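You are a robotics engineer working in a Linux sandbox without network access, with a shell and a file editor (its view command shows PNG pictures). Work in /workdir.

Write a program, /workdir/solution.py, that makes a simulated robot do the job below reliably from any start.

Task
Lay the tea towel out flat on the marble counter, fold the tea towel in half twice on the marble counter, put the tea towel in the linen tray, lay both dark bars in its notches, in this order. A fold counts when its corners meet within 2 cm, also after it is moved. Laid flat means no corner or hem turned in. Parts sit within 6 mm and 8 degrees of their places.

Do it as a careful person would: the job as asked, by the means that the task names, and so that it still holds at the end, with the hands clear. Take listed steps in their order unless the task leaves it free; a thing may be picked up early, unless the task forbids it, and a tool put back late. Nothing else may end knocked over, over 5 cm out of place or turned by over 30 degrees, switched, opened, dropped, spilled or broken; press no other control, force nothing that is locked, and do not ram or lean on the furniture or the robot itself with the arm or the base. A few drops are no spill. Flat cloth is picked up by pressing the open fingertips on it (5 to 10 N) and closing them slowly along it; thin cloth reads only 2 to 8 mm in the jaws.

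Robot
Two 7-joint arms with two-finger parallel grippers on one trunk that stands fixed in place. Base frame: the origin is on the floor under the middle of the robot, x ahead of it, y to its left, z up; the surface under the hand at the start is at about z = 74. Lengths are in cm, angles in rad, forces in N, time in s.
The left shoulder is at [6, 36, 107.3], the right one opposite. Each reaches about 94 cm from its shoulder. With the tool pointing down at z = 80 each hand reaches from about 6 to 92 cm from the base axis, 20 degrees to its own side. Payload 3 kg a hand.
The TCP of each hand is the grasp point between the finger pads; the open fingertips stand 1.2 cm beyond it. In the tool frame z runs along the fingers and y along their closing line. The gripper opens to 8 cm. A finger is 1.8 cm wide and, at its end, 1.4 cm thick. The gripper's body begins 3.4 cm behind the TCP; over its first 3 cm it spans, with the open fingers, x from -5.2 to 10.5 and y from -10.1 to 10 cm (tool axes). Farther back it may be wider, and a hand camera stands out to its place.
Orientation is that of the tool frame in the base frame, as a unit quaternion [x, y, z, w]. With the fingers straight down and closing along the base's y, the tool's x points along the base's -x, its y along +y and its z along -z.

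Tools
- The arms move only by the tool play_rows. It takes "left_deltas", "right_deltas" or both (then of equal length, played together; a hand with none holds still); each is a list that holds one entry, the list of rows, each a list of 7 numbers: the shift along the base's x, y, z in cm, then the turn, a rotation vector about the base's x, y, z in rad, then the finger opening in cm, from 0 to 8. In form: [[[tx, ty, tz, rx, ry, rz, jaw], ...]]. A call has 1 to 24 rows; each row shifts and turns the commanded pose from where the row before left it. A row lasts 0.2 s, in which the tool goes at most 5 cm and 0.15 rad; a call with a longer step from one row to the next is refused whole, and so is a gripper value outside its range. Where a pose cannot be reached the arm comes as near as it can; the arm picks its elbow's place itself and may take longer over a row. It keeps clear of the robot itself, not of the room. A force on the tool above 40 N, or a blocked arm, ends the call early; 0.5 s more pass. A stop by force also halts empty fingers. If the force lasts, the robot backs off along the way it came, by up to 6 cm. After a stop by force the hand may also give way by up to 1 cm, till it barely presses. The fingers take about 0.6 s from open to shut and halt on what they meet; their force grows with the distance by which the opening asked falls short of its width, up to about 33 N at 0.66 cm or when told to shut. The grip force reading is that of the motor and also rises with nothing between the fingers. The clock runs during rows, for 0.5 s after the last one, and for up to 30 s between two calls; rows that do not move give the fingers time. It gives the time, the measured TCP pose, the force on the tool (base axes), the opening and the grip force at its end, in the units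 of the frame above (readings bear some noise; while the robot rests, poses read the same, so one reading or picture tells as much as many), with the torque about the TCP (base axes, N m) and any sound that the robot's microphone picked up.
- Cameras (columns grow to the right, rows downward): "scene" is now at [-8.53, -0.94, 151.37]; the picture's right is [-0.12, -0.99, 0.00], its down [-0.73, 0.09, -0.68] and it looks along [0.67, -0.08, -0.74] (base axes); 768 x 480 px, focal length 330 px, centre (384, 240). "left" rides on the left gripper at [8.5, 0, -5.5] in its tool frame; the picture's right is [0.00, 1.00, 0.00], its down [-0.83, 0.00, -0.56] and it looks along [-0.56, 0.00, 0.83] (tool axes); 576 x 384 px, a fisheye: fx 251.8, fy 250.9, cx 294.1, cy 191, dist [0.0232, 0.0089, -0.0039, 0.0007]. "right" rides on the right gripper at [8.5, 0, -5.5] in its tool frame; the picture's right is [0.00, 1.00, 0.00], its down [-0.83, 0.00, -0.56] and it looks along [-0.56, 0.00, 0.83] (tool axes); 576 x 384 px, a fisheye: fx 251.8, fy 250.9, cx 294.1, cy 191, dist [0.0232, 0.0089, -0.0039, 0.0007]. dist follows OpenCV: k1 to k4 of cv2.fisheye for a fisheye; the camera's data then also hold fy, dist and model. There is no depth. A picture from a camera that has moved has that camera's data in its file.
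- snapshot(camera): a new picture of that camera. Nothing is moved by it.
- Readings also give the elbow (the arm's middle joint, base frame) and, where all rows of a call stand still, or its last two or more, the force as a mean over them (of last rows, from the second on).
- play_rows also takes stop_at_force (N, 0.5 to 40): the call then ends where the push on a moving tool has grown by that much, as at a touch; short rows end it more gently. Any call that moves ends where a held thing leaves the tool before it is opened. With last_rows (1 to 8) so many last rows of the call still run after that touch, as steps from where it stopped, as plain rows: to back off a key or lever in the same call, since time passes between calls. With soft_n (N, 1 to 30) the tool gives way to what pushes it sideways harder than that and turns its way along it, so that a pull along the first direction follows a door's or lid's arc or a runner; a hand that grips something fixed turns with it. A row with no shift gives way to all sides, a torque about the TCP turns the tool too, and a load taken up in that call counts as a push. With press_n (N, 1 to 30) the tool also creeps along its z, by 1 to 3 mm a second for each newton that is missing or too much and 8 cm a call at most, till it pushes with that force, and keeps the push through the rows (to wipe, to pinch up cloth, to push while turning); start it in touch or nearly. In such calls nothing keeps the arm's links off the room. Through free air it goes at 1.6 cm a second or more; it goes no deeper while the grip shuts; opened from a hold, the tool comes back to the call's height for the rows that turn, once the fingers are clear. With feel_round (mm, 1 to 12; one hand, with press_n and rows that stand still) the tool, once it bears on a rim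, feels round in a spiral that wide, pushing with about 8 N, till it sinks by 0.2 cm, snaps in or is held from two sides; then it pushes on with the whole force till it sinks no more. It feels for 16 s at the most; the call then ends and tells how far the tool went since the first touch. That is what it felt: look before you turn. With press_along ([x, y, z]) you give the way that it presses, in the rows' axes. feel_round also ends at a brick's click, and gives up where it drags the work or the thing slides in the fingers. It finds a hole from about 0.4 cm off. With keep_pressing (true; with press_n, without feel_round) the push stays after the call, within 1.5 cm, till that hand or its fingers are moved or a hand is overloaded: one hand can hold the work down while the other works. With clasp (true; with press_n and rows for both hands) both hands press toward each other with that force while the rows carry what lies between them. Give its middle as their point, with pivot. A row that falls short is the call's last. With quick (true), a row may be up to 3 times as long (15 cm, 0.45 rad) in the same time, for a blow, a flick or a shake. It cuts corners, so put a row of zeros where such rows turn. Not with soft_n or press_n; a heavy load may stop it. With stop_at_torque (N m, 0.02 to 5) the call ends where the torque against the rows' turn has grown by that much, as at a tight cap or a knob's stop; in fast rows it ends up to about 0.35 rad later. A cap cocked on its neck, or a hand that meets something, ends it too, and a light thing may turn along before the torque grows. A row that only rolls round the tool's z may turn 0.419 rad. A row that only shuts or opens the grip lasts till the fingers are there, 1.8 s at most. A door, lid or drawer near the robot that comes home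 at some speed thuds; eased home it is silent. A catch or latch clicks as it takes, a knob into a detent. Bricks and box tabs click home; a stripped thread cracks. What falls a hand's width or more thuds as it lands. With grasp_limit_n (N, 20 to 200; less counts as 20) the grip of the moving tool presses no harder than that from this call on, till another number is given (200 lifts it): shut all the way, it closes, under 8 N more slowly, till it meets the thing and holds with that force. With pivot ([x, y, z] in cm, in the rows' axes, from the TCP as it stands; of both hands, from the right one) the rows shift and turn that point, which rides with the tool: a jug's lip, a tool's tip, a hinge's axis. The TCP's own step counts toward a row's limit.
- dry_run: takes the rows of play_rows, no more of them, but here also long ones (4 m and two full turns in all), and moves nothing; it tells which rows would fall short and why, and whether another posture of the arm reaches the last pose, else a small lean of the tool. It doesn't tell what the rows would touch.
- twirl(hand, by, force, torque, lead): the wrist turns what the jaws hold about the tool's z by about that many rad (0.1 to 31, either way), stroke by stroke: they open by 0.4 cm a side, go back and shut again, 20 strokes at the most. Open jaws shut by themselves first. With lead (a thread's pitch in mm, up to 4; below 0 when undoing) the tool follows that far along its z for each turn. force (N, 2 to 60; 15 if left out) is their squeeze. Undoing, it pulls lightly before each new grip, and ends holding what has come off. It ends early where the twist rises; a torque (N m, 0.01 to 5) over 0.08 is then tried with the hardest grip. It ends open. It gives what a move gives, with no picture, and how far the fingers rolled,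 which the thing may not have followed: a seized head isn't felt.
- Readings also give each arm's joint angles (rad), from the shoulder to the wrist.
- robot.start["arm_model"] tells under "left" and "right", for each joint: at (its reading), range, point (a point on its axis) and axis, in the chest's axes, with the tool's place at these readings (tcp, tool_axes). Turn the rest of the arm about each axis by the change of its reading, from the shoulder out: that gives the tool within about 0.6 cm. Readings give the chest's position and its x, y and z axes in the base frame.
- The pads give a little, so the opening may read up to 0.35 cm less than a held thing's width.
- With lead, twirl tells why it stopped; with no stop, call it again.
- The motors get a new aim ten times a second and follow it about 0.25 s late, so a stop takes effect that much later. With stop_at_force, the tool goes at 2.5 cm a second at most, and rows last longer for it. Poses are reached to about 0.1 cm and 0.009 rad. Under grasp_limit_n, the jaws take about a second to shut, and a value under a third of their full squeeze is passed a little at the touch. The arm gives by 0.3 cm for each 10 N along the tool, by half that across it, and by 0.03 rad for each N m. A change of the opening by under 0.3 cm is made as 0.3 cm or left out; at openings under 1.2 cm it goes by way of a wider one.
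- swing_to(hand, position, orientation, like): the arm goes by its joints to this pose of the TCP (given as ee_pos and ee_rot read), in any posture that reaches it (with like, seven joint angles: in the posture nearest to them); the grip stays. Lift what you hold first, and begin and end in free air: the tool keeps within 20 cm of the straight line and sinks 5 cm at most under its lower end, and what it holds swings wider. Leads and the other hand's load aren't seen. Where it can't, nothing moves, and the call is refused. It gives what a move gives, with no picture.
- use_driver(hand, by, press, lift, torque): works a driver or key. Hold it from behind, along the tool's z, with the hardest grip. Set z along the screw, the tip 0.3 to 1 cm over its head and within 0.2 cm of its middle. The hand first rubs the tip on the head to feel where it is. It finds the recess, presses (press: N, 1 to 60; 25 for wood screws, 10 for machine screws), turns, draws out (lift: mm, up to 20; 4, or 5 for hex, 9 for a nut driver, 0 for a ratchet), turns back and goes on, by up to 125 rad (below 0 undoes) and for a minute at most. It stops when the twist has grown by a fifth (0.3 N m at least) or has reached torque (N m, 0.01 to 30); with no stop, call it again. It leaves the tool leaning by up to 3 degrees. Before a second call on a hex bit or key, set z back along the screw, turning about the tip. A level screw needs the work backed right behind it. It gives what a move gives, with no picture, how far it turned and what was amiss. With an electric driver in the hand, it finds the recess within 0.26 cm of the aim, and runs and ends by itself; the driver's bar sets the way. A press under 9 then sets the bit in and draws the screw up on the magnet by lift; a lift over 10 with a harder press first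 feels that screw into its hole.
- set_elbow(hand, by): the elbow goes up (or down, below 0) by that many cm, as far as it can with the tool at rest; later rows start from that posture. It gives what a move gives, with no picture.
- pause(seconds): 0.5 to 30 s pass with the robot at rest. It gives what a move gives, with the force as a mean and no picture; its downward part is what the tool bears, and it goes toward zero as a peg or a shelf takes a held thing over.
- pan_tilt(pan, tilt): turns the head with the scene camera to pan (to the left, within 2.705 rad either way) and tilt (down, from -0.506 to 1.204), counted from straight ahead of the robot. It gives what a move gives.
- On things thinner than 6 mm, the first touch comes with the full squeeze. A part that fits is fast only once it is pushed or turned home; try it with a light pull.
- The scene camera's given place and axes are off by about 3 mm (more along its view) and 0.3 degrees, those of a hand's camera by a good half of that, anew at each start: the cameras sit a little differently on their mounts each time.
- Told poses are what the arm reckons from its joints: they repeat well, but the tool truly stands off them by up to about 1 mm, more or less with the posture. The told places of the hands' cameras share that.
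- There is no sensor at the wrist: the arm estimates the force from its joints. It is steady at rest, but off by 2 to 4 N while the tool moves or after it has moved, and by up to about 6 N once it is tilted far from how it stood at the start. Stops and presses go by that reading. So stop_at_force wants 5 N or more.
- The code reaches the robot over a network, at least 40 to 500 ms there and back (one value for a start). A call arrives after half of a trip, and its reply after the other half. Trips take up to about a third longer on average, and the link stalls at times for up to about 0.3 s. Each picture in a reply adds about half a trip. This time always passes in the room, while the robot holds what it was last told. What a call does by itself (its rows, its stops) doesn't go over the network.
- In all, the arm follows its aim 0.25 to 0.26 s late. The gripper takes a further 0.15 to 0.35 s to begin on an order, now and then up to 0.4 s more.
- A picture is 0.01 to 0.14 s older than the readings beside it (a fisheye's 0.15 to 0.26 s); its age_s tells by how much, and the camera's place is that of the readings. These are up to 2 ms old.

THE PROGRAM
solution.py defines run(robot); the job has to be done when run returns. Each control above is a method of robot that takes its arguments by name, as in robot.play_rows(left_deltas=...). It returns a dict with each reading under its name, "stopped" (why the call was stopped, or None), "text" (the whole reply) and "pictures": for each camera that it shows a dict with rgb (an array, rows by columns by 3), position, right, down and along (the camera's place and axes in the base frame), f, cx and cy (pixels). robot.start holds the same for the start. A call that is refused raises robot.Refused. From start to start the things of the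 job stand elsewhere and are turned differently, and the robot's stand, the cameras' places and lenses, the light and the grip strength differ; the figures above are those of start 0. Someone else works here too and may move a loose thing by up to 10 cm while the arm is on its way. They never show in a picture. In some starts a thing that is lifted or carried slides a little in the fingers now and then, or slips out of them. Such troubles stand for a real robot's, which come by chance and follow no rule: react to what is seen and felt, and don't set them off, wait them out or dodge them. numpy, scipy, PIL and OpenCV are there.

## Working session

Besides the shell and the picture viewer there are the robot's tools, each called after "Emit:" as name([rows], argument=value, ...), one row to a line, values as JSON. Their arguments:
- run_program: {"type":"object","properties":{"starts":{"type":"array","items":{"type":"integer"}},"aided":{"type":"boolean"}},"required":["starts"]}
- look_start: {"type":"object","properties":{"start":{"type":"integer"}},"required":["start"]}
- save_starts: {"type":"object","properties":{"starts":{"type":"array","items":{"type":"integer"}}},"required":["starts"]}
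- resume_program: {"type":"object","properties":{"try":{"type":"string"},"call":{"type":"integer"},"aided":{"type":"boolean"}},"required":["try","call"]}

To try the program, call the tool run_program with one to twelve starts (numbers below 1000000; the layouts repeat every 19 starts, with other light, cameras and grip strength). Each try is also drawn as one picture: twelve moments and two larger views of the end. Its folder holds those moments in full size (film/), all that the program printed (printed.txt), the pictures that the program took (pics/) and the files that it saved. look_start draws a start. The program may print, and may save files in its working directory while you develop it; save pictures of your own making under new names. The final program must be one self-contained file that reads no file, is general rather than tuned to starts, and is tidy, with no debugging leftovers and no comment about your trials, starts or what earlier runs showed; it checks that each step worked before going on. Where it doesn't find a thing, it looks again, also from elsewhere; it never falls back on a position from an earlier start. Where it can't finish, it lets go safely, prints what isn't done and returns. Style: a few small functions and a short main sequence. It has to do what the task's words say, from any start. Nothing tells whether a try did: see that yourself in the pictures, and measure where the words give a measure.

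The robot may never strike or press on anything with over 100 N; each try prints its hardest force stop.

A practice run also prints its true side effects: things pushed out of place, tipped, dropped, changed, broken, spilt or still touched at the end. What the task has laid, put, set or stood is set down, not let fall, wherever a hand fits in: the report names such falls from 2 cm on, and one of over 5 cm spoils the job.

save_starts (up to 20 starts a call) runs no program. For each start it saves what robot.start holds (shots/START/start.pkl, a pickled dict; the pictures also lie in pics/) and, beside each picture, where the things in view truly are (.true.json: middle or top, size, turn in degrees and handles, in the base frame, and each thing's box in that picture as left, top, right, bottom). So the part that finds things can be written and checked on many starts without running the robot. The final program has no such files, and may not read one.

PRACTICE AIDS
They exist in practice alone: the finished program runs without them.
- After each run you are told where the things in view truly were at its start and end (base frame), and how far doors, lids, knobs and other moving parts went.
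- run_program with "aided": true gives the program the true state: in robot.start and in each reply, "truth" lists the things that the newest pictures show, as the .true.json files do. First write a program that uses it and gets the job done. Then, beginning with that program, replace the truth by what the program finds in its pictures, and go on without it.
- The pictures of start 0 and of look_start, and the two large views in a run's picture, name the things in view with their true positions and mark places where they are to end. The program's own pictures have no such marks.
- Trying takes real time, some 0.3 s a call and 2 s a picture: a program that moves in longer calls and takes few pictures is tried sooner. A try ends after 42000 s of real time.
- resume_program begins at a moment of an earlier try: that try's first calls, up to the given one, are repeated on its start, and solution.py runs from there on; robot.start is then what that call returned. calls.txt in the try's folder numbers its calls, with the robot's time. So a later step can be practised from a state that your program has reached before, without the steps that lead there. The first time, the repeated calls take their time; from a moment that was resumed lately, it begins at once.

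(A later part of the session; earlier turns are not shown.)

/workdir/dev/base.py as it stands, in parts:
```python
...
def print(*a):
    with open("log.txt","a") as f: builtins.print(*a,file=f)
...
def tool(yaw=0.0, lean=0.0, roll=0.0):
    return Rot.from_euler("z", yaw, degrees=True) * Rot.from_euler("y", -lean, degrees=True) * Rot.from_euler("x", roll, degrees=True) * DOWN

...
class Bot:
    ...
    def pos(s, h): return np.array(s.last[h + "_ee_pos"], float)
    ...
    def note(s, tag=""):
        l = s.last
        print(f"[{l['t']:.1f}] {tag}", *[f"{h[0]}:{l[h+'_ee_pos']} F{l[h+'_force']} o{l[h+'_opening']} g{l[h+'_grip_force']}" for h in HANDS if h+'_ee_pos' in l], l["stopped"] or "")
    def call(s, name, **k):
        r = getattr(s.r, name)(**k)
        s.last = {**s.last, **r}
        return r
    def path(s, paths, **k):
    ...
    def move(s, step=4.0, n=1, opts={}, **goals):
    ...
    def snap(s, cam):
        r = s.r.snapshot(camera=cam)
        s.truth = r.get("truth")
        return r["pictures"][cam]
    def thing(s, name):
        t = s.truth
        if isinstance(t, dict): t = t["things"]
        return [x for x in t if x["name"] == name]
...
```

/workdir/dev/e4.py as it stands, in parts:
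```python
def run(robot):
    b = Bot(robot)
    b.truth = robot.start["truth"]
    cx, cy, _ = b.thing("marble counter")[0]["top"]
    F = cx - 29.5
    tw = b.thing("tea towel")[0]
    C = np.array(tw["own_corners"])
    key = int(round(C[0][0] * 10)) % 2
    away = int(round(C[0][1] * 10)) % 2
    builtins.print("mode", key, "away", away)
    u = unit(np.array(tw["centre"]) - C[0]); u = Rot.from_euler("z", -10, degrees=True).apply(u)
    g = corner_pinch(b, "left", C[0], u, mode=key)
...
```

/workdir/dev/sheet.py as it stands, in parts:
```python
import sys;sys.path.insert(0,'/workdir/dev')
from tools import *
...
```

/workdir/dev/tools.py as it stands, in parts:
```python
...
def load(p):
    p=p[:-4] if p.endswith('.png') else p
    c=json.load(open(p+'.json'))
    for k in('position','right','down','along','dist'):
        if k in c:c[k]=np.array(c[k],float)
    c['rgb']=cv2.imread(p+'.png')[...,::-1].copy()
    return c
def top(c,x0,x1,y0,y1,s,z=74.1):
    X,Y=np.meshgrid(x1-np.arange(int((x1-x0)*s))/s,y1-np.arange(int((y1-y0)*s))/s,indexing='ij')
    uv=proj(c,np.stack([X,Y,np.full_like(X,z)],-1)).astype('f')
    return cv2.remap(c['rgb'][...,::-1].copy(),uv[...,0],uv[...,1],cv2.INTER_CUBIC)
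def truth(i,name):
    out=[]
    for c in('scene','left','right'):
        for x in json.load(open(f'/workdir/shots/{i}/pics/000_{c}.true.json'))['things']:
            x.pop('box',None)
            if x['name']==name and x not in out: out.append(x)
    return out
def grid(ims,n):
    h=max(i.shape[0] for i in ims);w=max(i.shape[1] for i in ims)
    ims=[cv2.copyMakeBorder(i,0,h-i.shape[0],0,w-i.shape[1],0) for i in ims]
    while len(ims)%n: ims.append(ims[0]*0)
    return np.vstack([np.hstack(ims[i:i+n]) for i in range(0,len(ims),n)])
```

View /workdir/v/a.png

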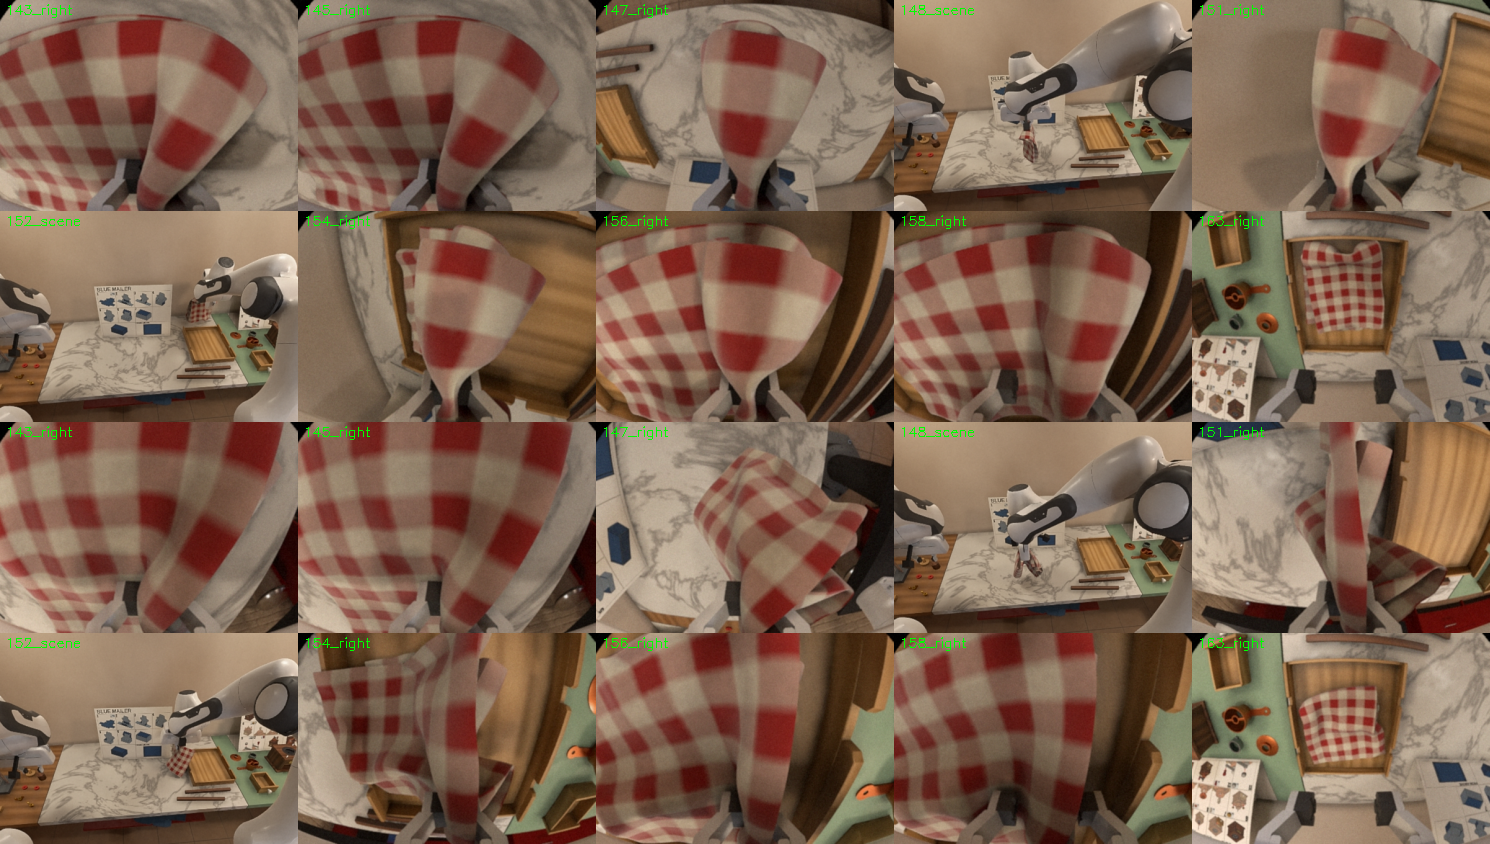

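```bash
cd /workdir; cat > /tmp/a.py <<'E'
import sys;sys.path.insert(0,'/workdir/dev')
from tools import *
ims=[]
for i in (9,1,8,14,17,7,13,15):
    t=truth(i,'marble counter')[0]['top']; F=t[0]-29.5; cy=t[1]
    c=load(f'shots/{i}/pics/000_scene'); s=3.4
    im=top(c,F-5,F+64,cy-55,cy+55,s)
    P=lambda x,y:(int((cy+55-y)*s),int((F+64-x)*s))
    cv2.rectangle(im,P(F,cy+42),P(F+35,cy-3),(0,255,0),1)
    cv2.putText(im,f'{i} F{F:.0f} cy{cy}',(5,14),0,.45,(0,255,0),1); ims.append(im)
cv2.imwrite('v/a.png',grid(ims,4))
E
python /tmp/a.py
```

```text
(no output)
```

View /workdir/v/a.png

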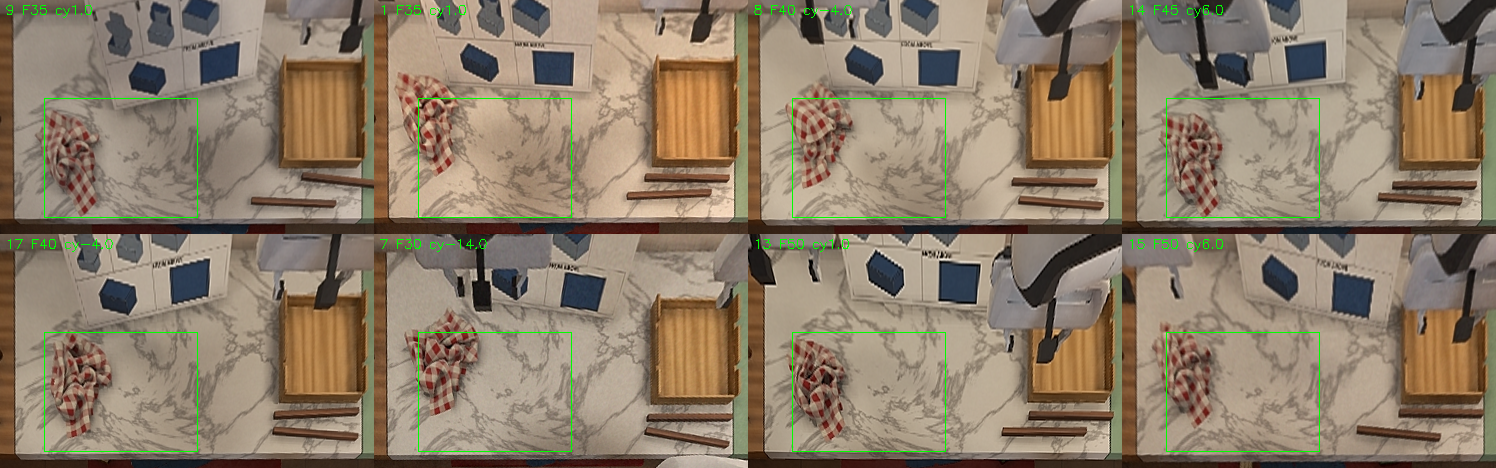

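```bash
cd /workdir; grep -v '^   corners' runs/007_start2/log.txt | sed -n 8,22p | cut -c1-170;  grep -n 'corners\|far' runs/007_start2/log.txt | sed -n 6,16p; cat > dev/e10.py <<'E'
def show(b, tag):
    b.snap("left")
    t = b.thing("tea towel")[0]; builtins.print(tag, t["own_corners"], t["top_z"], t["lies_open"])
    return np.array(t["own_corners"])
def nudge(b, h, p, d, force, w=0.0):
    R = tool(0)
    b.move(**{h: ([p[0], p[1], 78], R, w)}); b.move(step=1.5, **{h: ([p[0], p[1], 75.6], R, w)})
    n = int(np.ceil(np.hypot(*d) / .4))
    rows = [[0,0,0,0,0,0,w]] * 3 + [[d[0] / n, d[1] / n, 0, 0, 0, 0, w]] * n
    b.call("play_rows", **{h + "_deltas": [rows]}, press_n=force); b.note("nudge")
    builtins.print("moved", np.round(b.pos(h) - [p[0], p[1], 0], 2), b.last[h + "_force"])
    b.move(**{h: (b.pos(h) + [0, 0, 5],)})
    return show(b, f"{d} {force}")
def run(robot):
    b = Bot(robot); b.call("pause", seconds=0.5); C = show(b, "start")
    b.move(left=([55, 31, 84], tool(0), 0), right=([55, -7, 90], tool(0), 0))
    C = nudge(b, "left", C[3] + [-3, -3, 0], (-1.5, 0.), 4)
    C = nudge(b, "left", C[3] + [-3, -3, 0], (0., 1.), 4)
    C = nudge(b, "left", C[3] + [-3, -3, 0], (1., -1.), 6)
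    C = nudge(b, "left", C[3] + [-3, -3, 0], (-1., 0.), 2.5)
    b.move(left=([48, 25, 100], tool(0), 0))
    C = nudge(b, "right", C[2] + [-3, 3, 0], (0.7, 0.3), 4)
    C = nudge(b, "right", C[2] + [-3, 3, 0], (-2., 0.), 4)
    C = nudge(b, "right", C[2] + [-3, 3, 0], (2., 0.), 4)
E
cat dev/base.py dev/e10.py > solution.py
```

```text
[133.8] shut l:[43.64, 32.86, 75.35] F[1.5, 0.0, 7.3] o0.47 g4.8 r:[44.59, -9.52, 75.4] F[0.4, -0.7, 6.7] o0.45 g4.0 
[137.2] curve l:[42.42, 32.93, 95.78] F[1.1, 0.7, 1.7] o0.2 g24.0 r:[42.23, -9.61, 95.63] F[0.7, -0.4, -2.6] o0.2 g24.4 
far [[ 57.4  34.   76.1]
 [ 58.9 -10.5  75. ]]
[141.0] curve l:[55.16, 32.83, 80.03] F[-0.2, 0.5, 1.1] o0.2 g24.3 r:[55.23, -9.49, 80.0] F[0.3, -1.3, -1.0] o0.2 g24.3 
far [[ 57.4  34.   76.1]
 [ 58.8 -10.5  75. ]]
[143.1] curve l:[56.16, 32.44, 75.98] F[1.3, 0.8, 2.8] o0.2 g24.6 r:[57.54, -8.88, 76.04] F[-1.0, -1.0, 0.0] o0.2 g24.2 
[150.1] look l:[48.47, 18.0, 106.01] F[1.3, 1.0, 0.1] o4.4 g0.0 r:[46.39, -21.98, 104.04] F[-0.3, -1.3, -2.2] o4.4 g0.0 
[159.0] press l:[50.71, 34.15, 75.45] F[1.4, 0.7, 5.8] o1.32 g1.0 r:[46.39, -44.0, 103.99] F[0.9, -1.1, -1.3] o4.4 g0.1 
[164.7] shut l:[50.75, 34.11, 75.44] F[0.0, 0.2, 5.7] o0.7 g11.3 r:[46.39, -44.01, 103.99] F[1.0, -1.2, -1.3] o4.4 g0.0 
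[168.3] curve l:[50.87, 14.19, 93.82] F[1.4, 1.9, 0.0] o0.7 g10.8 r:[46.41, -43.99, 103.99] F[-0.4, -1.5, -1.5] o4.4 g0.0 
[171.6] curve l:[51.03, -3.9, 82.01] F[-0.5, 2.6, 0.0] o0.7 g10.1 r:[46.41, -44.01, 103.98] F[-0.5, -2.1, -2.1] o4.4 g0.0 
[173.6] curve l:[50.77, -7.08, 76.42] F[0.7, 1.4, 2.2] o0.7 g10.7 r:[46.39, -44.0, 104.0] F[-0.6, -2.2, -1.9] o4.4 g0.1 
[179.2] look l:[48.28, 18.0, 106.03] F[0.5, 0.2, 0.3] o4.4 g0.1 r:[46.36, -21.95, 104.01] F[-0.2, -1.0, 0.0] o4.4 g0.1 
15:   corners [[57.4, 34.0, 76.1], [58.9, -10.5, 75.0], [42.2, -10.8, 95.5], [42.4, 34.1, 96.2]] 0.54 96.2
16:far [[ 57.4  34.   76.1]
19:   corners [[57.4, 34.0, 76.1], [58.8, -10.5, 75.0], [55.2, -10.7, 79.9], [55.2, 34.0, 80.4]] 0.47 80.4
20:far [[ 57.4  34.   76.1]
23:   corners [[57.1, 34.3, 75.6], [59.3, -10.4, 74.8], [57.5, -10.1, 76.0], [56.2, 33.6, 76.4]] 0.47 76.4
24:   corners [[58.8, 34.3, 75.1], [60.4, -10.2, 74.6], [59.3, -10.5, 74.3], [57.2, 33.2, 77.5]] 0.47 77.5
26:   corners [[58.4, 34.4, 75.3], [59.9, -10.2, 75.4], [59.2, -10.5, 74.3], [59.9, 34.4, 75.7]] 0.47 75.7
30:   corners [[51.8, 20.2, 90.2], [59.4, -8.1, 75.3], [58.9, -8.3, 74.3], [52.2, 19.4, 88.7]] 0.27 95.5
32:   corners [[55.5, 0.6, 79.8], [59.4, -8.1, 75.4], [58.9, -8.3, 74.3], [57.6, 0.6, 78.3]] 0.23 83.1
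34:   corners [[54.7, -3.1, 76.5], [59.5, -8.3, 75.2], [59.0, -8.5, 74.2], [58.2, -3.5, 78.1]] 0.22 78.3
35:   corners [[58.5, -9.5, 74.5], [59.7, -8.3, 74.6], [59.0, -8.5, 74.2], [60.3, -9.8, 74.7]] 0.24 76.6
```

Emit:
resume_program(try="007_start2", call=91, aided=true)

```text
start 2: the program ran to its end; ended at 196 s after 39 calls; force stops 0; side effects: none; picture: runs/013_start2/film.png
truly, at the start (base frame, cm): tea towel middle [63.0, 27.7, 75.9], its own corners [[47.2, 24.6, 74.1], [60.1, 20.1, 74.1], [71.7, 35.6, 74.1], [67.3, 35.6, 74.7]], 21% lying open; marble counter top [69.9, -4.0, 74.0], turned 90.0 degrees; linen tray top [68.5, -42.0, 74.8], turned -90.0 degrees; dark bar middle [45.6, -32.2, 74.8], turned -95.0 degrees; dark bar middle [50.4, -37.3, 74.8], turned -91.0 degrees; linen tray middle [68.5, -42.0, 76.3], turned -90.0 degrees; wing nut middle [50.0, 52.5, 75.2], turned -120.0 degrees
truly, at the end (base frame, cm): tea towel middle [52.8, 12.7, 74.2], its own corners [[57.2, 34.7, 75.3], [61.0, -9.3, 75.4], [60.6, -9.6, 74.4], [59.1, 34.9, 75.9]], 47% lying open; marble counter top [69.9, -4.0, 74.0], turned 90.0 degrees; linen tray top [68.5, -42.0, 74.8], turned -90.0 degrees; dark bar middle [45.6, -32.2, 74.8], turned -95.0 degrees; dark bar middle [50.4, -37.3, 74.8], turned -91.0 degrees; mailer leaflet middle [86.4, -1.4, 88.7], turned -93.0 degrees; linen tray middle [68.5, -42.0, 76.3], turned -90.0 degrees; wing nut middle [50.0, 52.5, 75.2], turned -120.0 degrees; blue mailer front wall middle [55.2, -8.9, 40.1], turned to 0.0 degrees (shut 90.0, open 0.0); thick washer middle [61.5, 53.5, 74.4], turned -90.0 degrees; blue mailer middle [63.2, -11.2, 40.1], turned -107.0 degrees; blue mailer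 left front ear middle [58.2, 0.9, 40.1], turned to -0.0 degrees (shut 90.0, open 0.0); blue mailer right front ear middle [52.4, -18.7, 40.1], turned to -0.0 degrees (shut 90.0, open 0.0); pusher block middle [69.0, 52.5, 75.8], turned -90.0 degrees; blue mailer right outer wall middle [59.9, -22.4, 40.1], turned to -0.0 degrees (shut 90.0, open 0.0); wing nut middle [54.5, 59.5, 75.2], turned -70.0 degrees
truly, parts that move: blue mailer front wall turns from 90 (shut) to 0 (open) degrees: 0 at the start, 0 to 0 on the way, 0 at the end; blue mailer right front ear turns from 90 (shut) to 0 (open) degrees: -0 at the start, -0 to -0 on the way, -0 at the end; blue mailer left front ear turns from 90 (shut) to 0 (open) degrees: -0 at the start, -0 to -0 on the way, -0 at the end; blue mailer right outer wall turns from 90 (shut) to 0 (open) degrees: -0 at the start, -0 to -0 on the way, -0 at the end; blue mailer right inner wall turns from 90 (shut) to 0 (open) degrees: -0 at the start, -0 to -0 on the way, -0 at the end
start [[58.4, 34.4, 75.3], [59.9, -10.2, 75.4], [59.2, -10.5, 74.3], [59.9, 34.4, 75.7]] 75.7 0.47
moved [-1.45e+00 -2.00e-02  7.55e+01] [1.2, 1.5, 5.4]
(-1.5, 0.0) 4 [[56.8, 34.4, 75.2], [59.9, -10.2, 75.5], [59.2, -10.5, 74.3], [58.6, 34.6, 75.7]] 75.7 0.47
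moved [-0.13  0.99 75.48] [2.3, -0.4, 4.7]
(0.0, 1.0) 4 [[56.8, 35.3, 75.1], [60.2, -9.4, 75.5], [59.6, -9.7, 74.3], [58.7, 35.5, 75.6]] 75.6 0.47
moved [ 1.01 -0.87 75.49] [-0.4, 1.9, 6.6]
(1.0, -1.0) 6 [[58.1, 34.4, 75.3], [60.3, -9.4, 75.5], [59.6, -9.7, 74.3], [59.9, 34.6, 75.8]] 75.8 0.47
moved [-9.700e-01 -6.000e-02  7.552e+01] [1.0, 0.7, 3.3]
(-1.0, 0.0) 2.5 [[57.3, 34.6, 75.3], [60.3, -9.4, 75.5], [59.6, -9.7, 74.3], [59.1, 34.9, 75.9]] 75.9 0.47
moved [ 0.66  0.34 75.5 ] [-1.4, -1.9, 4.1]
(0.7, 0.3) 4 [[57.3, 34.6, 75.3], [61.0, -9.1, 75.5], [60.3, -9.4, 74.3], [59.1, 34.9, 75.9]] 75.9 0.47
moved [-1.860e+00 -3.000e-02  7.547e+01] [2.3, -2.2, 3.8]
(-2.0, 0.0) 4 [[57.3, 34.6, 75.3], [59.1, -9.6, 75.2], [58.5, -9.8, 74.3], [59.1, 34.9, 75.9]] 75.9 0.46
moved [1.900e+00 1.000e-02 7.549e+01] [-0.8, -1.7, 5.2]
(2.0, 0.0) 4 [[57.2, 34.7, 75.3], [61.0, -9.3, 75.4], [60.6, -9.6, 74.4], [59.1, 34.9, 75.9]] 75.9 0.47
```

```bash
cd /workdir; ls runs/005_start0/pics runs/004_start1/pics | grep png | tr '\n' ' '; cat > /tmp/a.py <<'E'
import sys;sys.path.insert(0,'/workdir/dev')
from tools import *
for p in sorted(glob.glob('runs/005_start0/pics/*.png'))+sorted(glob.glob('runs/004_start1/pics/*.png')):
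    c=load(p); print(p[5:],np.round(c['position']),np.round(c['along'],1), c.get('age_s'))
E
python /tmp/a.py
```

```text
000_left.png 000_right.png 000_scene.png 002_left.png 006_left.png 015_right.png 016_scene.png 018_right.png 022_right.png 025_scene.png 029_scene.png 034_left.png 035_scene.png 000_left.png 000_right.png 000_scene.png 002_left.png 009_left.png 017_right.png 020_right.png 026_right.png 036_right.png 039_right.png 045_right.png 048_scene.png 050_scene.png 054_scene.png 059_left.png 060_right.png 061_scene.png 005_start0/pics/000_left.png [ 49.  18. 105.] [ 0.6  0.  -0.8] 0.222
005_start0/pics/000_right.png [ 41. -30. 112.] [ 0.6  0.  -0.8] 0.219
005_start0/pics/000_scene.png [ -9.  -1. 151.] [ 0.7 -0.1 -0.7] 0.014
005_start0/pics/002_left.png [45. 19. 92.] [ 0.6  0.1 -0.8] 0.232
005_start0/pics/009_left.png [45. 20. 81.] [ 0.6 -0.1 -0.8] 0.234
005_start0/pics/017_right.png [ 45.  -6. 112.] [ 0.6 -0.  -0.8] 0.206
005_start0/pics/020_right.png [ 61. -22.  91.] [-0.1  0.6 -0.8] 0.207
005_start0/pics/026_right.png [ 64. -21.  81.] [-0.3  0.5 -0.8] 0.226
005_start0/pics/036_right.png [ 43.   1. 114.] [ 0.6 -0.  -0.8] 0.213
005_start0/pics/039_right.png [42.  1. 91.] [ 0.6  0.1 -0.8] 0.213
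005_start0/pics/045_right.png [42.  1. 81.] [ 0.5  0.2 -0.8] 0.209
005_start0/pics/048_scene.png [ -9.  -1. 151.] [ 0.7 -0.1 -0.7] 0.026
005_start0/pics/050_scene.png [ -9.  -1. 151.] [ 0.7 -0.1 -0.7] 0.026
005_start0/pics/054_scene.png [ -9.  -1. 151.] [ 0.7 -0.1 -0.7] 0.031
005_start0/pics/059_left.png [ 45.  11. 114.] [ 0.6  0.  -0.8] 0.222
005_start0/pics/060_right.png [ 45. -24. 113.] [ 0.6  0.  -0.8] 0.226
005_start0/pics/061_scene.png [ -9.  -1. 151.] [ 0.7 -0.1 -0.7] 0.039
004_start1/pics/000_left.png [ 49.  28. 111.] [ 0.6  0.  -0.8] 0.214
004_start1/pics/000_right.png [ 50. -24. 105.] [ 0.6  0.  -0.8] 0.171
004_start1/pics/000_scene.png [ -9.  -0. 151.] [ 0.6 -0.  -0.8] 0.041
004_start1/pics/002_left.png [41. 39. 90.] [ 0.6 -0.  -0.8] 0.214
004_start1/pics/006_left.png [41. 39. 81.] [ 0.6 -0.  -0.8] 0.223
004_start1/pics/015_right.png [ 39.   6. 113.] [ 0.6 -0.  -0.8] 0.168
004_start1/pics/016_scene.png [ -9.  -0. 151.] [ 0.6 -0.  -0.8] 0.031
004_start1/pics/018_right.png [54. -1. 89.] [-0.1  0.6 -0.8] 0.169
004_start1/pics/022_right.png [54. -1. 81.] [-0.1  0.6 -0.8] 0.17
004_start1/pics/025_scene.png [ -9.  -0. 151.] [ 0.6 -0.  -0.8] 0.028
004_start1/pics/029_scene.png [ -9.  -0. 151.] [ 0.6 -0.  -0.8] 0.038
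004_start1/pics/034_left.png [ 39.  26. 114.] [ 0.6 -0.  -0.8] 0.237
004_start1/pics/035_scene.png [ -9.  -0. 151.] [ 0.6 -0.  -0.8] 0.044
```

```bash
cd /workdir; cat > /tmp/a.py <<'E'
import sys;sys.path.insert(0,'/workdir/dev')
from tools import *
ims=[]
for r in sorted(glob.glob('runs/005*')):
    i=int(r.split('start')[1]); t=truth(i,'marble counter')[0]['top']; F=t[0]-29.5; cy=t[1]
    for n in ('017_right','036_right','059_left'):
        if not os.path.exists(f'{r}/pics/{n}.png'): ims.append(np.zeros((10,10,3),'u1')); continue
        c=load(f'{r}/pics/{n}'); im=top(c,F-3,F+40,cy-15,cy+52,3.7)
        cv2.putText(im,f'{i} {n}',(5,14),0,.45,(0,255,0),1); ims.append(im)
cv2.imwrite('v/a.png',grid(ims,6))
E
python /tmp/a.py
```

```text
(no output)
```

View /workdir/v/a.png

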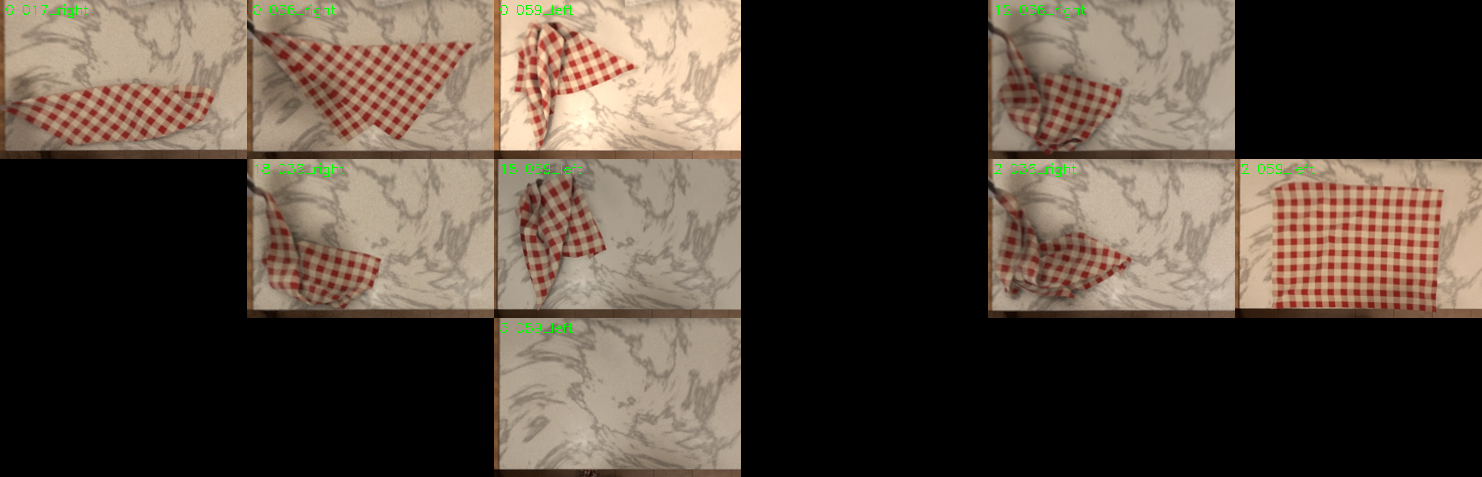

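```bash
cd /workdir; cat > /tmp/a.py <<'E'
import sys;sys.path.insert(0,'/workdir/dev')
from tools import *
ims=[]
for p,F,cy in (('005_start2/pics/059_left',40.4,-4),('005_start0/pics/036_right',45.5,-9),('005_start0/pics/059_left',45.5,-9),('005_start18/pics/059_left',45.4,-4)):
    c=load('runs/'+p); im=top(c,F-8,F+45,cy-15,cy+58,5).astype(float)+2
    g=cv2.GaussianBlur(im,(0,0),1.0)
    mn=g.min(2); w=np.median(g[mn>np.percentile(mn,75)],0); L=np.log(g/w); print(p,w[::-1])
    a=L[...,2]-L[...,1]; b=L[...,1]-L[...,0]
    f=lambda v,lo,hi: cv2.applyColorMap(np.clip((v-lo)/(hi-lo)*255,0,255).astype('u1'),cv2.COLORMAP_TURBO)
    ims+=[(im-2).astype('u1'),f(a,-.1,.6),f(b,-.1,.25)]
    red=a>np.percentile(a[a>.5],60) 
    print(' red',np.median(a[red]),np.median(b[red]), np.histogram(a[50:200,60:280],np.arange(-.05,.6,.05))[0])
ims=[ims[i] for k in range(3) for i in range(k,12,3)]
cv2.imwrite('v/a.png',grid(ims,4))
E
python /tmp/a.py
```

```text
005_start2/pics/059_left [204.04892087 178.33649306 150.79061836]
 red 1.035979320629378 0.07402583225925408 [2287 6043 3123 2861 5172 3191 1474 1164  818  679  624  585]
005_start0/pics/036_right [187.67562894 167.64865475 144.81835722]
 red 1.0239584224473004 0.0600959522382849 [ 3363 10248  2838  2200  3571  2671  1231   887   707   539   500   422]
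005_start0/pics/059_left [253.42767845 224.55803488 192.16754069]
 red 0.9629147585625508 0.05659338410862169 [ 5431 14782  1757  1527  2317  1468   754   582   406   367   298   256]
005_start18/pics/059_left [170.43056853 158.78653888 141.89619333]
 red 0.9883988424087304 0.06093962023147137 [ 9077 12874  1565  1404  2100  1521   770   517   423   313   262   255]
```

View /workdir/v/a.png

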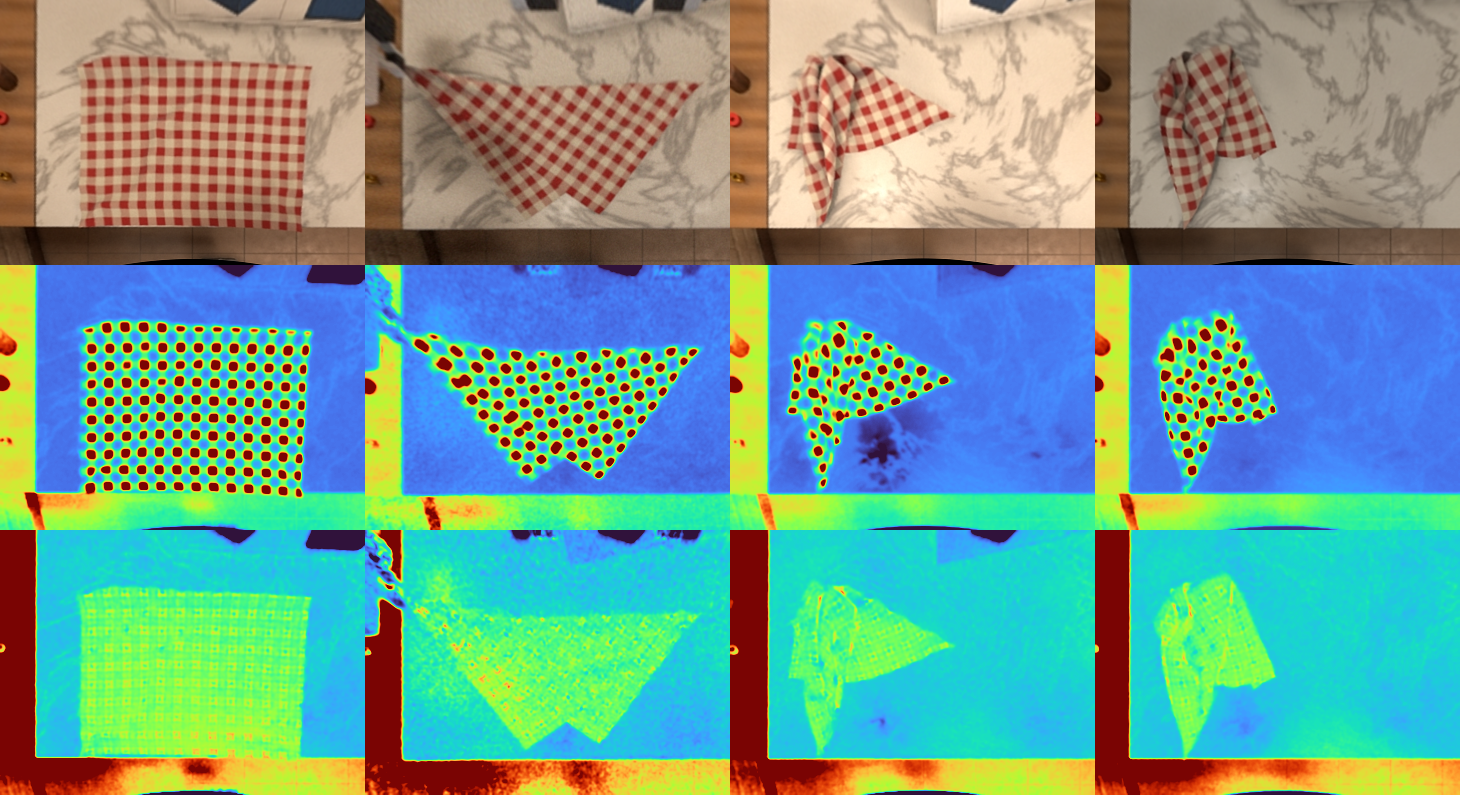

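```bash
mkdir -p /workdir/src; cd /workdir; cat > src/p0_head.py <<'E'
"""Spread a tea towel, fold it twice, put it in the linen tray and lay two bars across it.

Lengths are in cm and angles in degrees, in the robot's base frame.
"""
from collections import namedtuple
from itertools import permutations, product

import cv2
import numpy as np
from scipy import ndimage
from scipy.optimize import least_squares, minimize
from scipy.spatial.transform import Rotation

TOP = 74.0                      # height of the counter
TOUCH = 75.4                    # TCP height with the fingertips on cloth
LONG, SHORT = 45.0, 35.0        # the towel's sides
STRIPE = 1.765                  # width of its stripes
HANDS = ("left", "right")
SHOULDER = {"left": np.array([6, 36, 107.3]), "right": np.array([6, -36, 107.3])}


class Trouble(Exception):
    """A step did not work out."""


def unit(v):
    return np.asarray(v, float) / np.linalg.norm(v)


def way(angle):
    return np.array([np.cos(np.radians(angle)), np.sin(np.radians(angle))])


def heading(v):
    return np.degrees(np.arctan2(v[1], v[0]))


def left_of(v):
    return np.array([-v[1], v[0]])


E
cat > src/p1_see.py <<'E'
# ---------------------------------------------------------------- seeing

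def project(pic, points):
    """Pixel columns and rows of base-frame points."""
    d = points - np.asarray(pic["position"])
    x, y, z = d @ pic["right"], d @ pic["down"], d @ pic["along"]
    r = np.maximum(np.hypot(x, y), 1e-9)
    t = np.arctan2(r, z)
    if "dist" in pic:
        t = t * (1 + sum(k * t ** (2 * i + 2) for i, k in enumerate(pic["dist"])))
    else:
        t = np.tan(np.minimum(t, 1.5))
    return pic["cx"] + pic["f"] * t * x / r, pic["cy"] + pic.get("fy", pic["f"]) * t * y / r


def colours(pic, points):
    """Log brightness, redness and yellowness at points against the marble, and where they are in view."""
    u, v = project(pic, points)
    log = np.log(cv2.GaussianBlur(pic["rgb"].astype("f"), (0, 0), 0.6) + 2) - pic["white"]
    r, g, b = np.moveaxis(cv2.remap(log.astype("f"), u.astype("f"), v.astype("f"), cv2.INTER_LINEAR), -1, 0)
    rows, cols = log.shape[:2]
    seen = (u > 1) & (u < cols - 2) & (v > 1) & (v < rows - 2)
    if "dist" in pic:
        seen &= (np.hypot(u - pic["cx"], v - pic["cy"]) < 280) & (v < 325)
    return g, r - g, g - b, seen


def marble_white(pic):
    """The log colour of the marble: the brightest large part of the picture."""
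    rgb = cv2.blur(pic["rgb"].astype("f"), (5, 5))[:260].reshape(-1, 3)
    rgb = rgb[rgb.max(1) < 250]
    least = rgb.min(1)
    return np.log(np.median(rgb[least > np.percentile(least, 88)], 0) + 2)


class Plan:
    """A picture laid out on a level plane, with rows along x and columns along y."""

    def __init__(self, pic, low, high, z=TOP + 0.1, res=5):
        self.low, self.res = np.array(low, float), res
        self.x, self.y = np.meshgrid(*[np.arange(a, b, 1 / res) for a, b in zip(low, high)], indexing="ij")
        points = np.stack([self.x, self.y, np.full_like(self.x, z)], -1)
        self.light, self.red, self.yellow, self.seen = colours(pic, points)

    def at(self, image, points):
        return ndimage.map_coordinates(image, ((points - self.low) * self.res).T, order=1, mode="nearest")

    def points(self, mask):
        return np.stack([self.x[mask], self.y[mask]], -1)

    def disc(self, width):
        n = int(width * self.res) | 1
        return cv2.getStructuringElement(cv2.MORPH_ELLIPSE, (n, n))

    def opened(self, mask, width):
        return cv2.morphologyEx(mask.astype("u1"), cv2.MORPH_OPEN, self.disc(width)) > 0

    def closed(self, mask, width):
        return cv2.morphologyEx(mask.astype("u1"), cv2.MORPH_CLOSE, self.disc(width)) > 0


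def largest(mask):
    labels, count = ndimage.label(mask)
    return labels == 1 + np.argmax(np.bincount(labels.ravel(), minlength=2)[1:]) if count else mask


def towel_tone(plan, counter):
    """How red the cloth is, from 0 (no cloth) to 1, and the towel's outline as a mask."""
    tone = np.log1p(np.clip(plan.red, 0, 1) / 0.12) / np.log1p(1 / 0.12)
    beside = (plan.x < counter.front + 0.3) | (plan.y > counter.left - 0.3)
    other = (plan.yellow > np.where(beside, 0.11, 0.25)) & (plan.red < 0.7)
    tone[~plan.seen | plan.opened(other, 0.5)] = 0
    spots = (plan.red > 0.7) & (plan.yellow < 0.25) & plan.seen & (plan.x > counter.front - 0.5)
    near = cv2.dilate(largest(plan.closed(spots, 6)).astype("u1"), plan.disc(7)) > 0
    mask = plan.opened(plan.closed((tone > 0.27) & near, 2.4), 1.0)
    return (tone * near).astype("f"), ndimage.binary_fill_holes(largest(mask))


def check_pattern(p, q, reds, firsts=(1.32, 1.615)):
    """The tone at p along the long hem and q along the short hem from a corner.

    reds tells for both hems whether the first stripe across them is a red one.
    """
    a, b = [0.5 + (0.5 - red) * np.tanh(3.5 * np.sin(np.pi * (np.maximum(s, 0.5) - first) / STRIPE))
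            for s, red, first in zip((p, q), reds, firsts)]
    inside = (1 + np.tanh(p / 0.2)) * (1 + np.tanh(q / 0.2)) / 4
    return inside * (0.2 + 0.22 * (a + b) + 0.36 * a * b)


Corner = namedtuple("Corner", "at long short reds misfit")


def fit_corner(plan, tone, at, long, short, reds, margin=1.3):
    """Refine a corner's place and the directions of its hems against the check pattern."""
    p, q = np.mgrid[-margin:5.2:0.25, -margin:5.2:0.25].reshape(2, -1)
    model = check_pattern(p, q, reds)
    weight = np.exp(-(p * p + q * q) / 50)
    weight /= np.linalg.norm(weight)

    def residual(s):
        seen = plan.at(tone, s[:2] + np.outer(p, s[2:4]) + np.outer(q, s[4:]))
        stretch = [np.hypot(*s[2:4]) - 1, np.hypot(*s[4:]) - 1, 0.25 * s[2:4] @ s[4:]]
        return np.r_[weight * (seen - model), 0.4 * np.array(stretch)]

    s = least_squares(residual, np.r_[at, long, short], diff_step=None, x_scale=[1, 1, .2, .2, .2, .2], max_nfev=25).x
    return Corner(s[:2], unit(s[2:4]), unit(s[4:]), reds, np.linalg.norm(residual(s)))


def find_corners(plan, tone):
    """The towel's corners that lie open on the marble, the clearest first."""
    x, y = np.mgrid[-7:7.01:2 / plan.res, -7:7.01:2 / plan.res]
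    small = cv2.GaussianBlur(tone, (0, 0), 1)[::2, ::2]
    blur = lambda image, kernel: cv2.filter2D(image, -1, kernel.astype("f"), borderType=cv2.BORDER_CONSTANT)
    kinds, errors = list(product(range(0, 360, 10), product((0, 1), repeat=2))), []
    for angle, reds in kinds:
        c, s = way(angle)
        p, q = c * x + s * y, c * y - s * x
        weight = (np.minimum(p, q) > -1.5) * (np.maximum(p, q) < 5) * np.exp(-(p * p + q * q) / 25)
        weight /= weight.sum()
        model = check_pattern(p, q, reds, (1.47, 1.47))
        errors.append(blur(small ** 2, weight) - 2 * blur(small, weight * model) + (weight * model ** 2).sum())
    error, kind = np.min(errors, 0), np.argmin(errors, 0)
    dips = np.argwhere((error == ndimage.minimum_filter(error, 5)) & (error < 0.05))
    fits = []
    for i, j in sorted(dips, key=lambda d: error[tuple(d)])[:14]:
        angle, reds = kinds[kind[i, j]]
        at, u, v = plan.low + np.array([i, j]) * 2 / plan.res, way(angle), way(angle + 90)
        fits += [fit_corner(plan, tone, at, u, v, reds), fit_corner(plan, tone, at, v, u, reds[::-1])]
    corners = []
    for fit in sorted(fits, key=lambda c: c.misfit):
        if fit.misfit < 0.2 and all(np.linalg.norm(fit.at - c.at) > 4 for c in corners):
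            corners.append(fit)
    return corners


E
cat > dev/t_corner.py <<'E'
import sys,time;sys.path.insert(0,'/workdir/dev')
from tools import *
exec(open('/workdir/src/p0_head.py').read()); exec(open('/workdir/src/p1_see.py').read())
Counter=namedtuple('Counter','front left')
def draw(plan,tone,mask,cs,tag):
    im=cv2.applyColorMap((tone*255).astype('u1'),cv2.COLORMAP_BONE)
    cv2.drawContours(im,cv2.findContours(mask.astype('u1'),0,1)[0],-1,(255,120,0),1)
    P=lambda p:tuple(np.round((p-plan.low)*plan.res).astype(int)[::-1].tolist())
    for c in cs:
        cv2.line(im,P(c.at),P(c.at+5*c.long),(0,255,0),1);cv2.line(im,P(c.at),P(c.at+3*c.short),(0,0,255),1)
    im=im[::-1,::-1].copy()
    for c in cs:
        x,y=P(c.at); cv2.putText(im,f'{c.reds[0]}{c.reds[1]} {c.misfit*100:.0f}',(im.shape[1]-x-14,im.shape[0]-y+12),0,.38,(0,255,255),1)
    cv2.putText(im,tag,(3,12),0,.4,(0,255,0),1)
    return im
if __name__=='__main__':
    ims=[]
    for p in sys.argv[1:]:
        i=int(p.split('start')[1].split('/')[0]); t=truth(i,'marble counter')[0]['top']; F=t[0]-29.5; cy=t[1]
        c=load(p); c['white']=marble_white(c); t0=time.time()
        plan=Plan(c,(F-5,cy-15),(F+40,cy+53)); tone,mask=towel_tone(plan,Counter(F,cy+50.5)); cs=find_corners(plan,tone)
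        print(p[5:],round(time.time()-t0,1),[(np.round(k.at,1).tolist(),k.reds,round(k.misfit,3)) for k in cs[:4]], truth(i,'tea towel')[0]['own_corners'][0] if '002_' in p[-16:] else '')
        ims.append(draw(plan,tone,mask,cs,p[5:].replace('/pics','')))
    cv2.imwrite('/workdir/v/a.png',grid(ims,4))
E
python dev/t_corner.py runs/005_start{0,2,18}/pics/{002_left,036_right,059_left}.png runs/005_start0/pics/{017,020,039}_right.png runs/004_start{1,9,7,8}/pics/002_left.png
```

```text
005_start0/pics/002_left.png 0.6 [([49.8, 18.8], (0, 0), np.float64(0.103)), ([56.2, 13.2], (0, 0), np.float64(0.107)), ([55.5, 22.5], (0, 1), np.float64(0.149)), ([58.7, 26.3], (0, 0), np.float64(0.172))] [51.0, 19.4, 74.1]
005_start0/pics/036_right.png 0.6 [([46.6, 16.9], (0, 0), np.float64(0.051)), ([47.5, 2.2], (1, 1), np.float64(0.061)), ([75.5, 6.3], (0, 0), np.float64(0.114)), ([75.6, 19.4], (0, 0), np.float64(0.116))] 
005_start0/pics/059_left.png 0.6 [([79.1, 20.7], (0, 0), np.float64(0.122)), ([61.1, 38.9], (1, 0), np.float64(0.127)), ([72.6, 9.4], (0, 0), np.float64(0.138)), ([80.7, 26.4], (0, 0), np.float64(0.139))] 
005_start2/pics/002_left.png 0.6 [([47.2, 24.8], (0, 1), np.float64(0.105)), ([52.3, 18.0], (0, 0), np.float64(0.108)), ([54.6, 31.7], (0, 0), np.float64(0.13)), ([77.3, 20.7], (0, 0), np.float64(0.151))] [47.2, 24.6, 74.1]
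005_start2/pics/036_right.png 0.6 [([60.5, 36.3], (1, 0), np.float64(0.145)), ([62.6, 21.9], (0, 0), np.float64(0.155)), ([57.7, 16.9], (0, 1), np.float64(0.157)), ([41.2, 25.3], (1, 0), np.float64(0.157))] 
005_start2/pics/059_left.png 0.6 [([40.1, 38.2], (0, 1), np.float64(0.085)), ([72.7, 38.7], (1, 0), np.float64(0.115)), ([55.4, 38.1], (0, 1), np.float64(0.124)), ([60.6, 38.0], (0, 1), np.float64(0.124))] 
005_start18/pics/002_left.png 0.6 [([49.4, 24.4], (0, 1), np.float64(0.103)), ([54.5, 18.1], (0, 0), np.float64(0.112)), ([81.5, 20.2], (0, 0), np.float64(0.137)), ([54.0, 27.2], (0, 1), np.float64(0.149))] [49.5, 24.2, 74.1]
005_start18/pics/036_right.png 0.6 [([58.5, 11.8], (1, 1), np.float64(0.098)), ([49.1, 39.5], (1, 0), np.float64(0.136)), ([43.8, 23.2], (1, 0), np.float64(0.137)), ([50.7, 14.2], (1, 1), np.float64(0.149))] 
005_start18/pics/059_left.png 0.6 [([61.0, 17.7], (1, 1), np.float64(0.115)), ([46.8, 36.8], (0, 0), np.float64(0.127)), ([52.8, 29.8], (0, 0), np.float64(0.131)), ([82.2, 28.2], (0, 0), np.float64(0.134))] 
005_start0/pics/017_right.png 0.6 [([60.8, -15.4], (1, 0), np.float64(0.086)), ([64.4, 15.2], (0, 0), np.float64(0.116)), ([62.2, 26.6], (0, 0), np.float64(0.119)), ([65.0, 9.7], (0, 0), np.float64(0.124))] 
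005_start0/pics/020_right.png 0.7 [([60.8, -15.8], (1, 0), np.float64(0.081)), ([47.8, -5.2], (0, 0), np.float64(0.135)), ([46.2, 4.1], (0, 0), np.float64(0.152)), ([45.7, 0.0], (0, 0), np.float64(0.157))] 
005_start0/pics/039_right.png 0.6 [([46.4, 16.7], (0, 0), np.float64(0.069)), ([47.6, 2.2], (1, 1), np.float64(0.073)), ([56.6, 25.1], (1, 0), np.float64(0.115)), ([50.0, 11.3], (1, 0), np.float64(0.126))] 
004_start1/pics/002_left.png 0.7 [([46.7, 38.2], (0, 1), np.float64(0.086)), ([51.3, 40.2], (1, 0), np.float64(0.117)), ([50.5, 31.1], (0, 0), np.float64(0.119)), ([56.8, 44.6], (1, 0), np.float64(0.166))] [47.0, 38.2, 74.1]
004_start9/pics/002_left.png 0.7 [([35.2, 32.3], (0, 1), np.float64(0.079)), ([39.9, 34.5], (0, 1), np.float64(0.123)), ([39.8, 25.9], (0, 0), np.float64(0.135)), ([55.0, 26.6], (0, 0), np.float64(0.145))] [35.4, 32.4, 74.1]
004_start7/pics/002_left.png 0.7 [([40.2, 24.4], (0, 0), np.float64(0.115)), ([43.1, 16.1], (0, 0), np.float64(0.119)), ([70.3, 17.6], (0, 0), np.float64(0.163)), ([54.6, 29.0], (0, 0), np.float64(0.17))] [41.4, 24.2, 74.1]
004_start8/pics/002_left.png 0.7 [([48.7, 34.9], (0, 1), np.float64(0.099)), ([50.4, 26.9], (0, 0), np.float64(0.125)), ([53.9, 35.0], (0, 1), np.float64(0.142)), ([72.6, 29.6], (1, 0), np.float64(0.181))] [49.0, 34.7, 74.1]
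```

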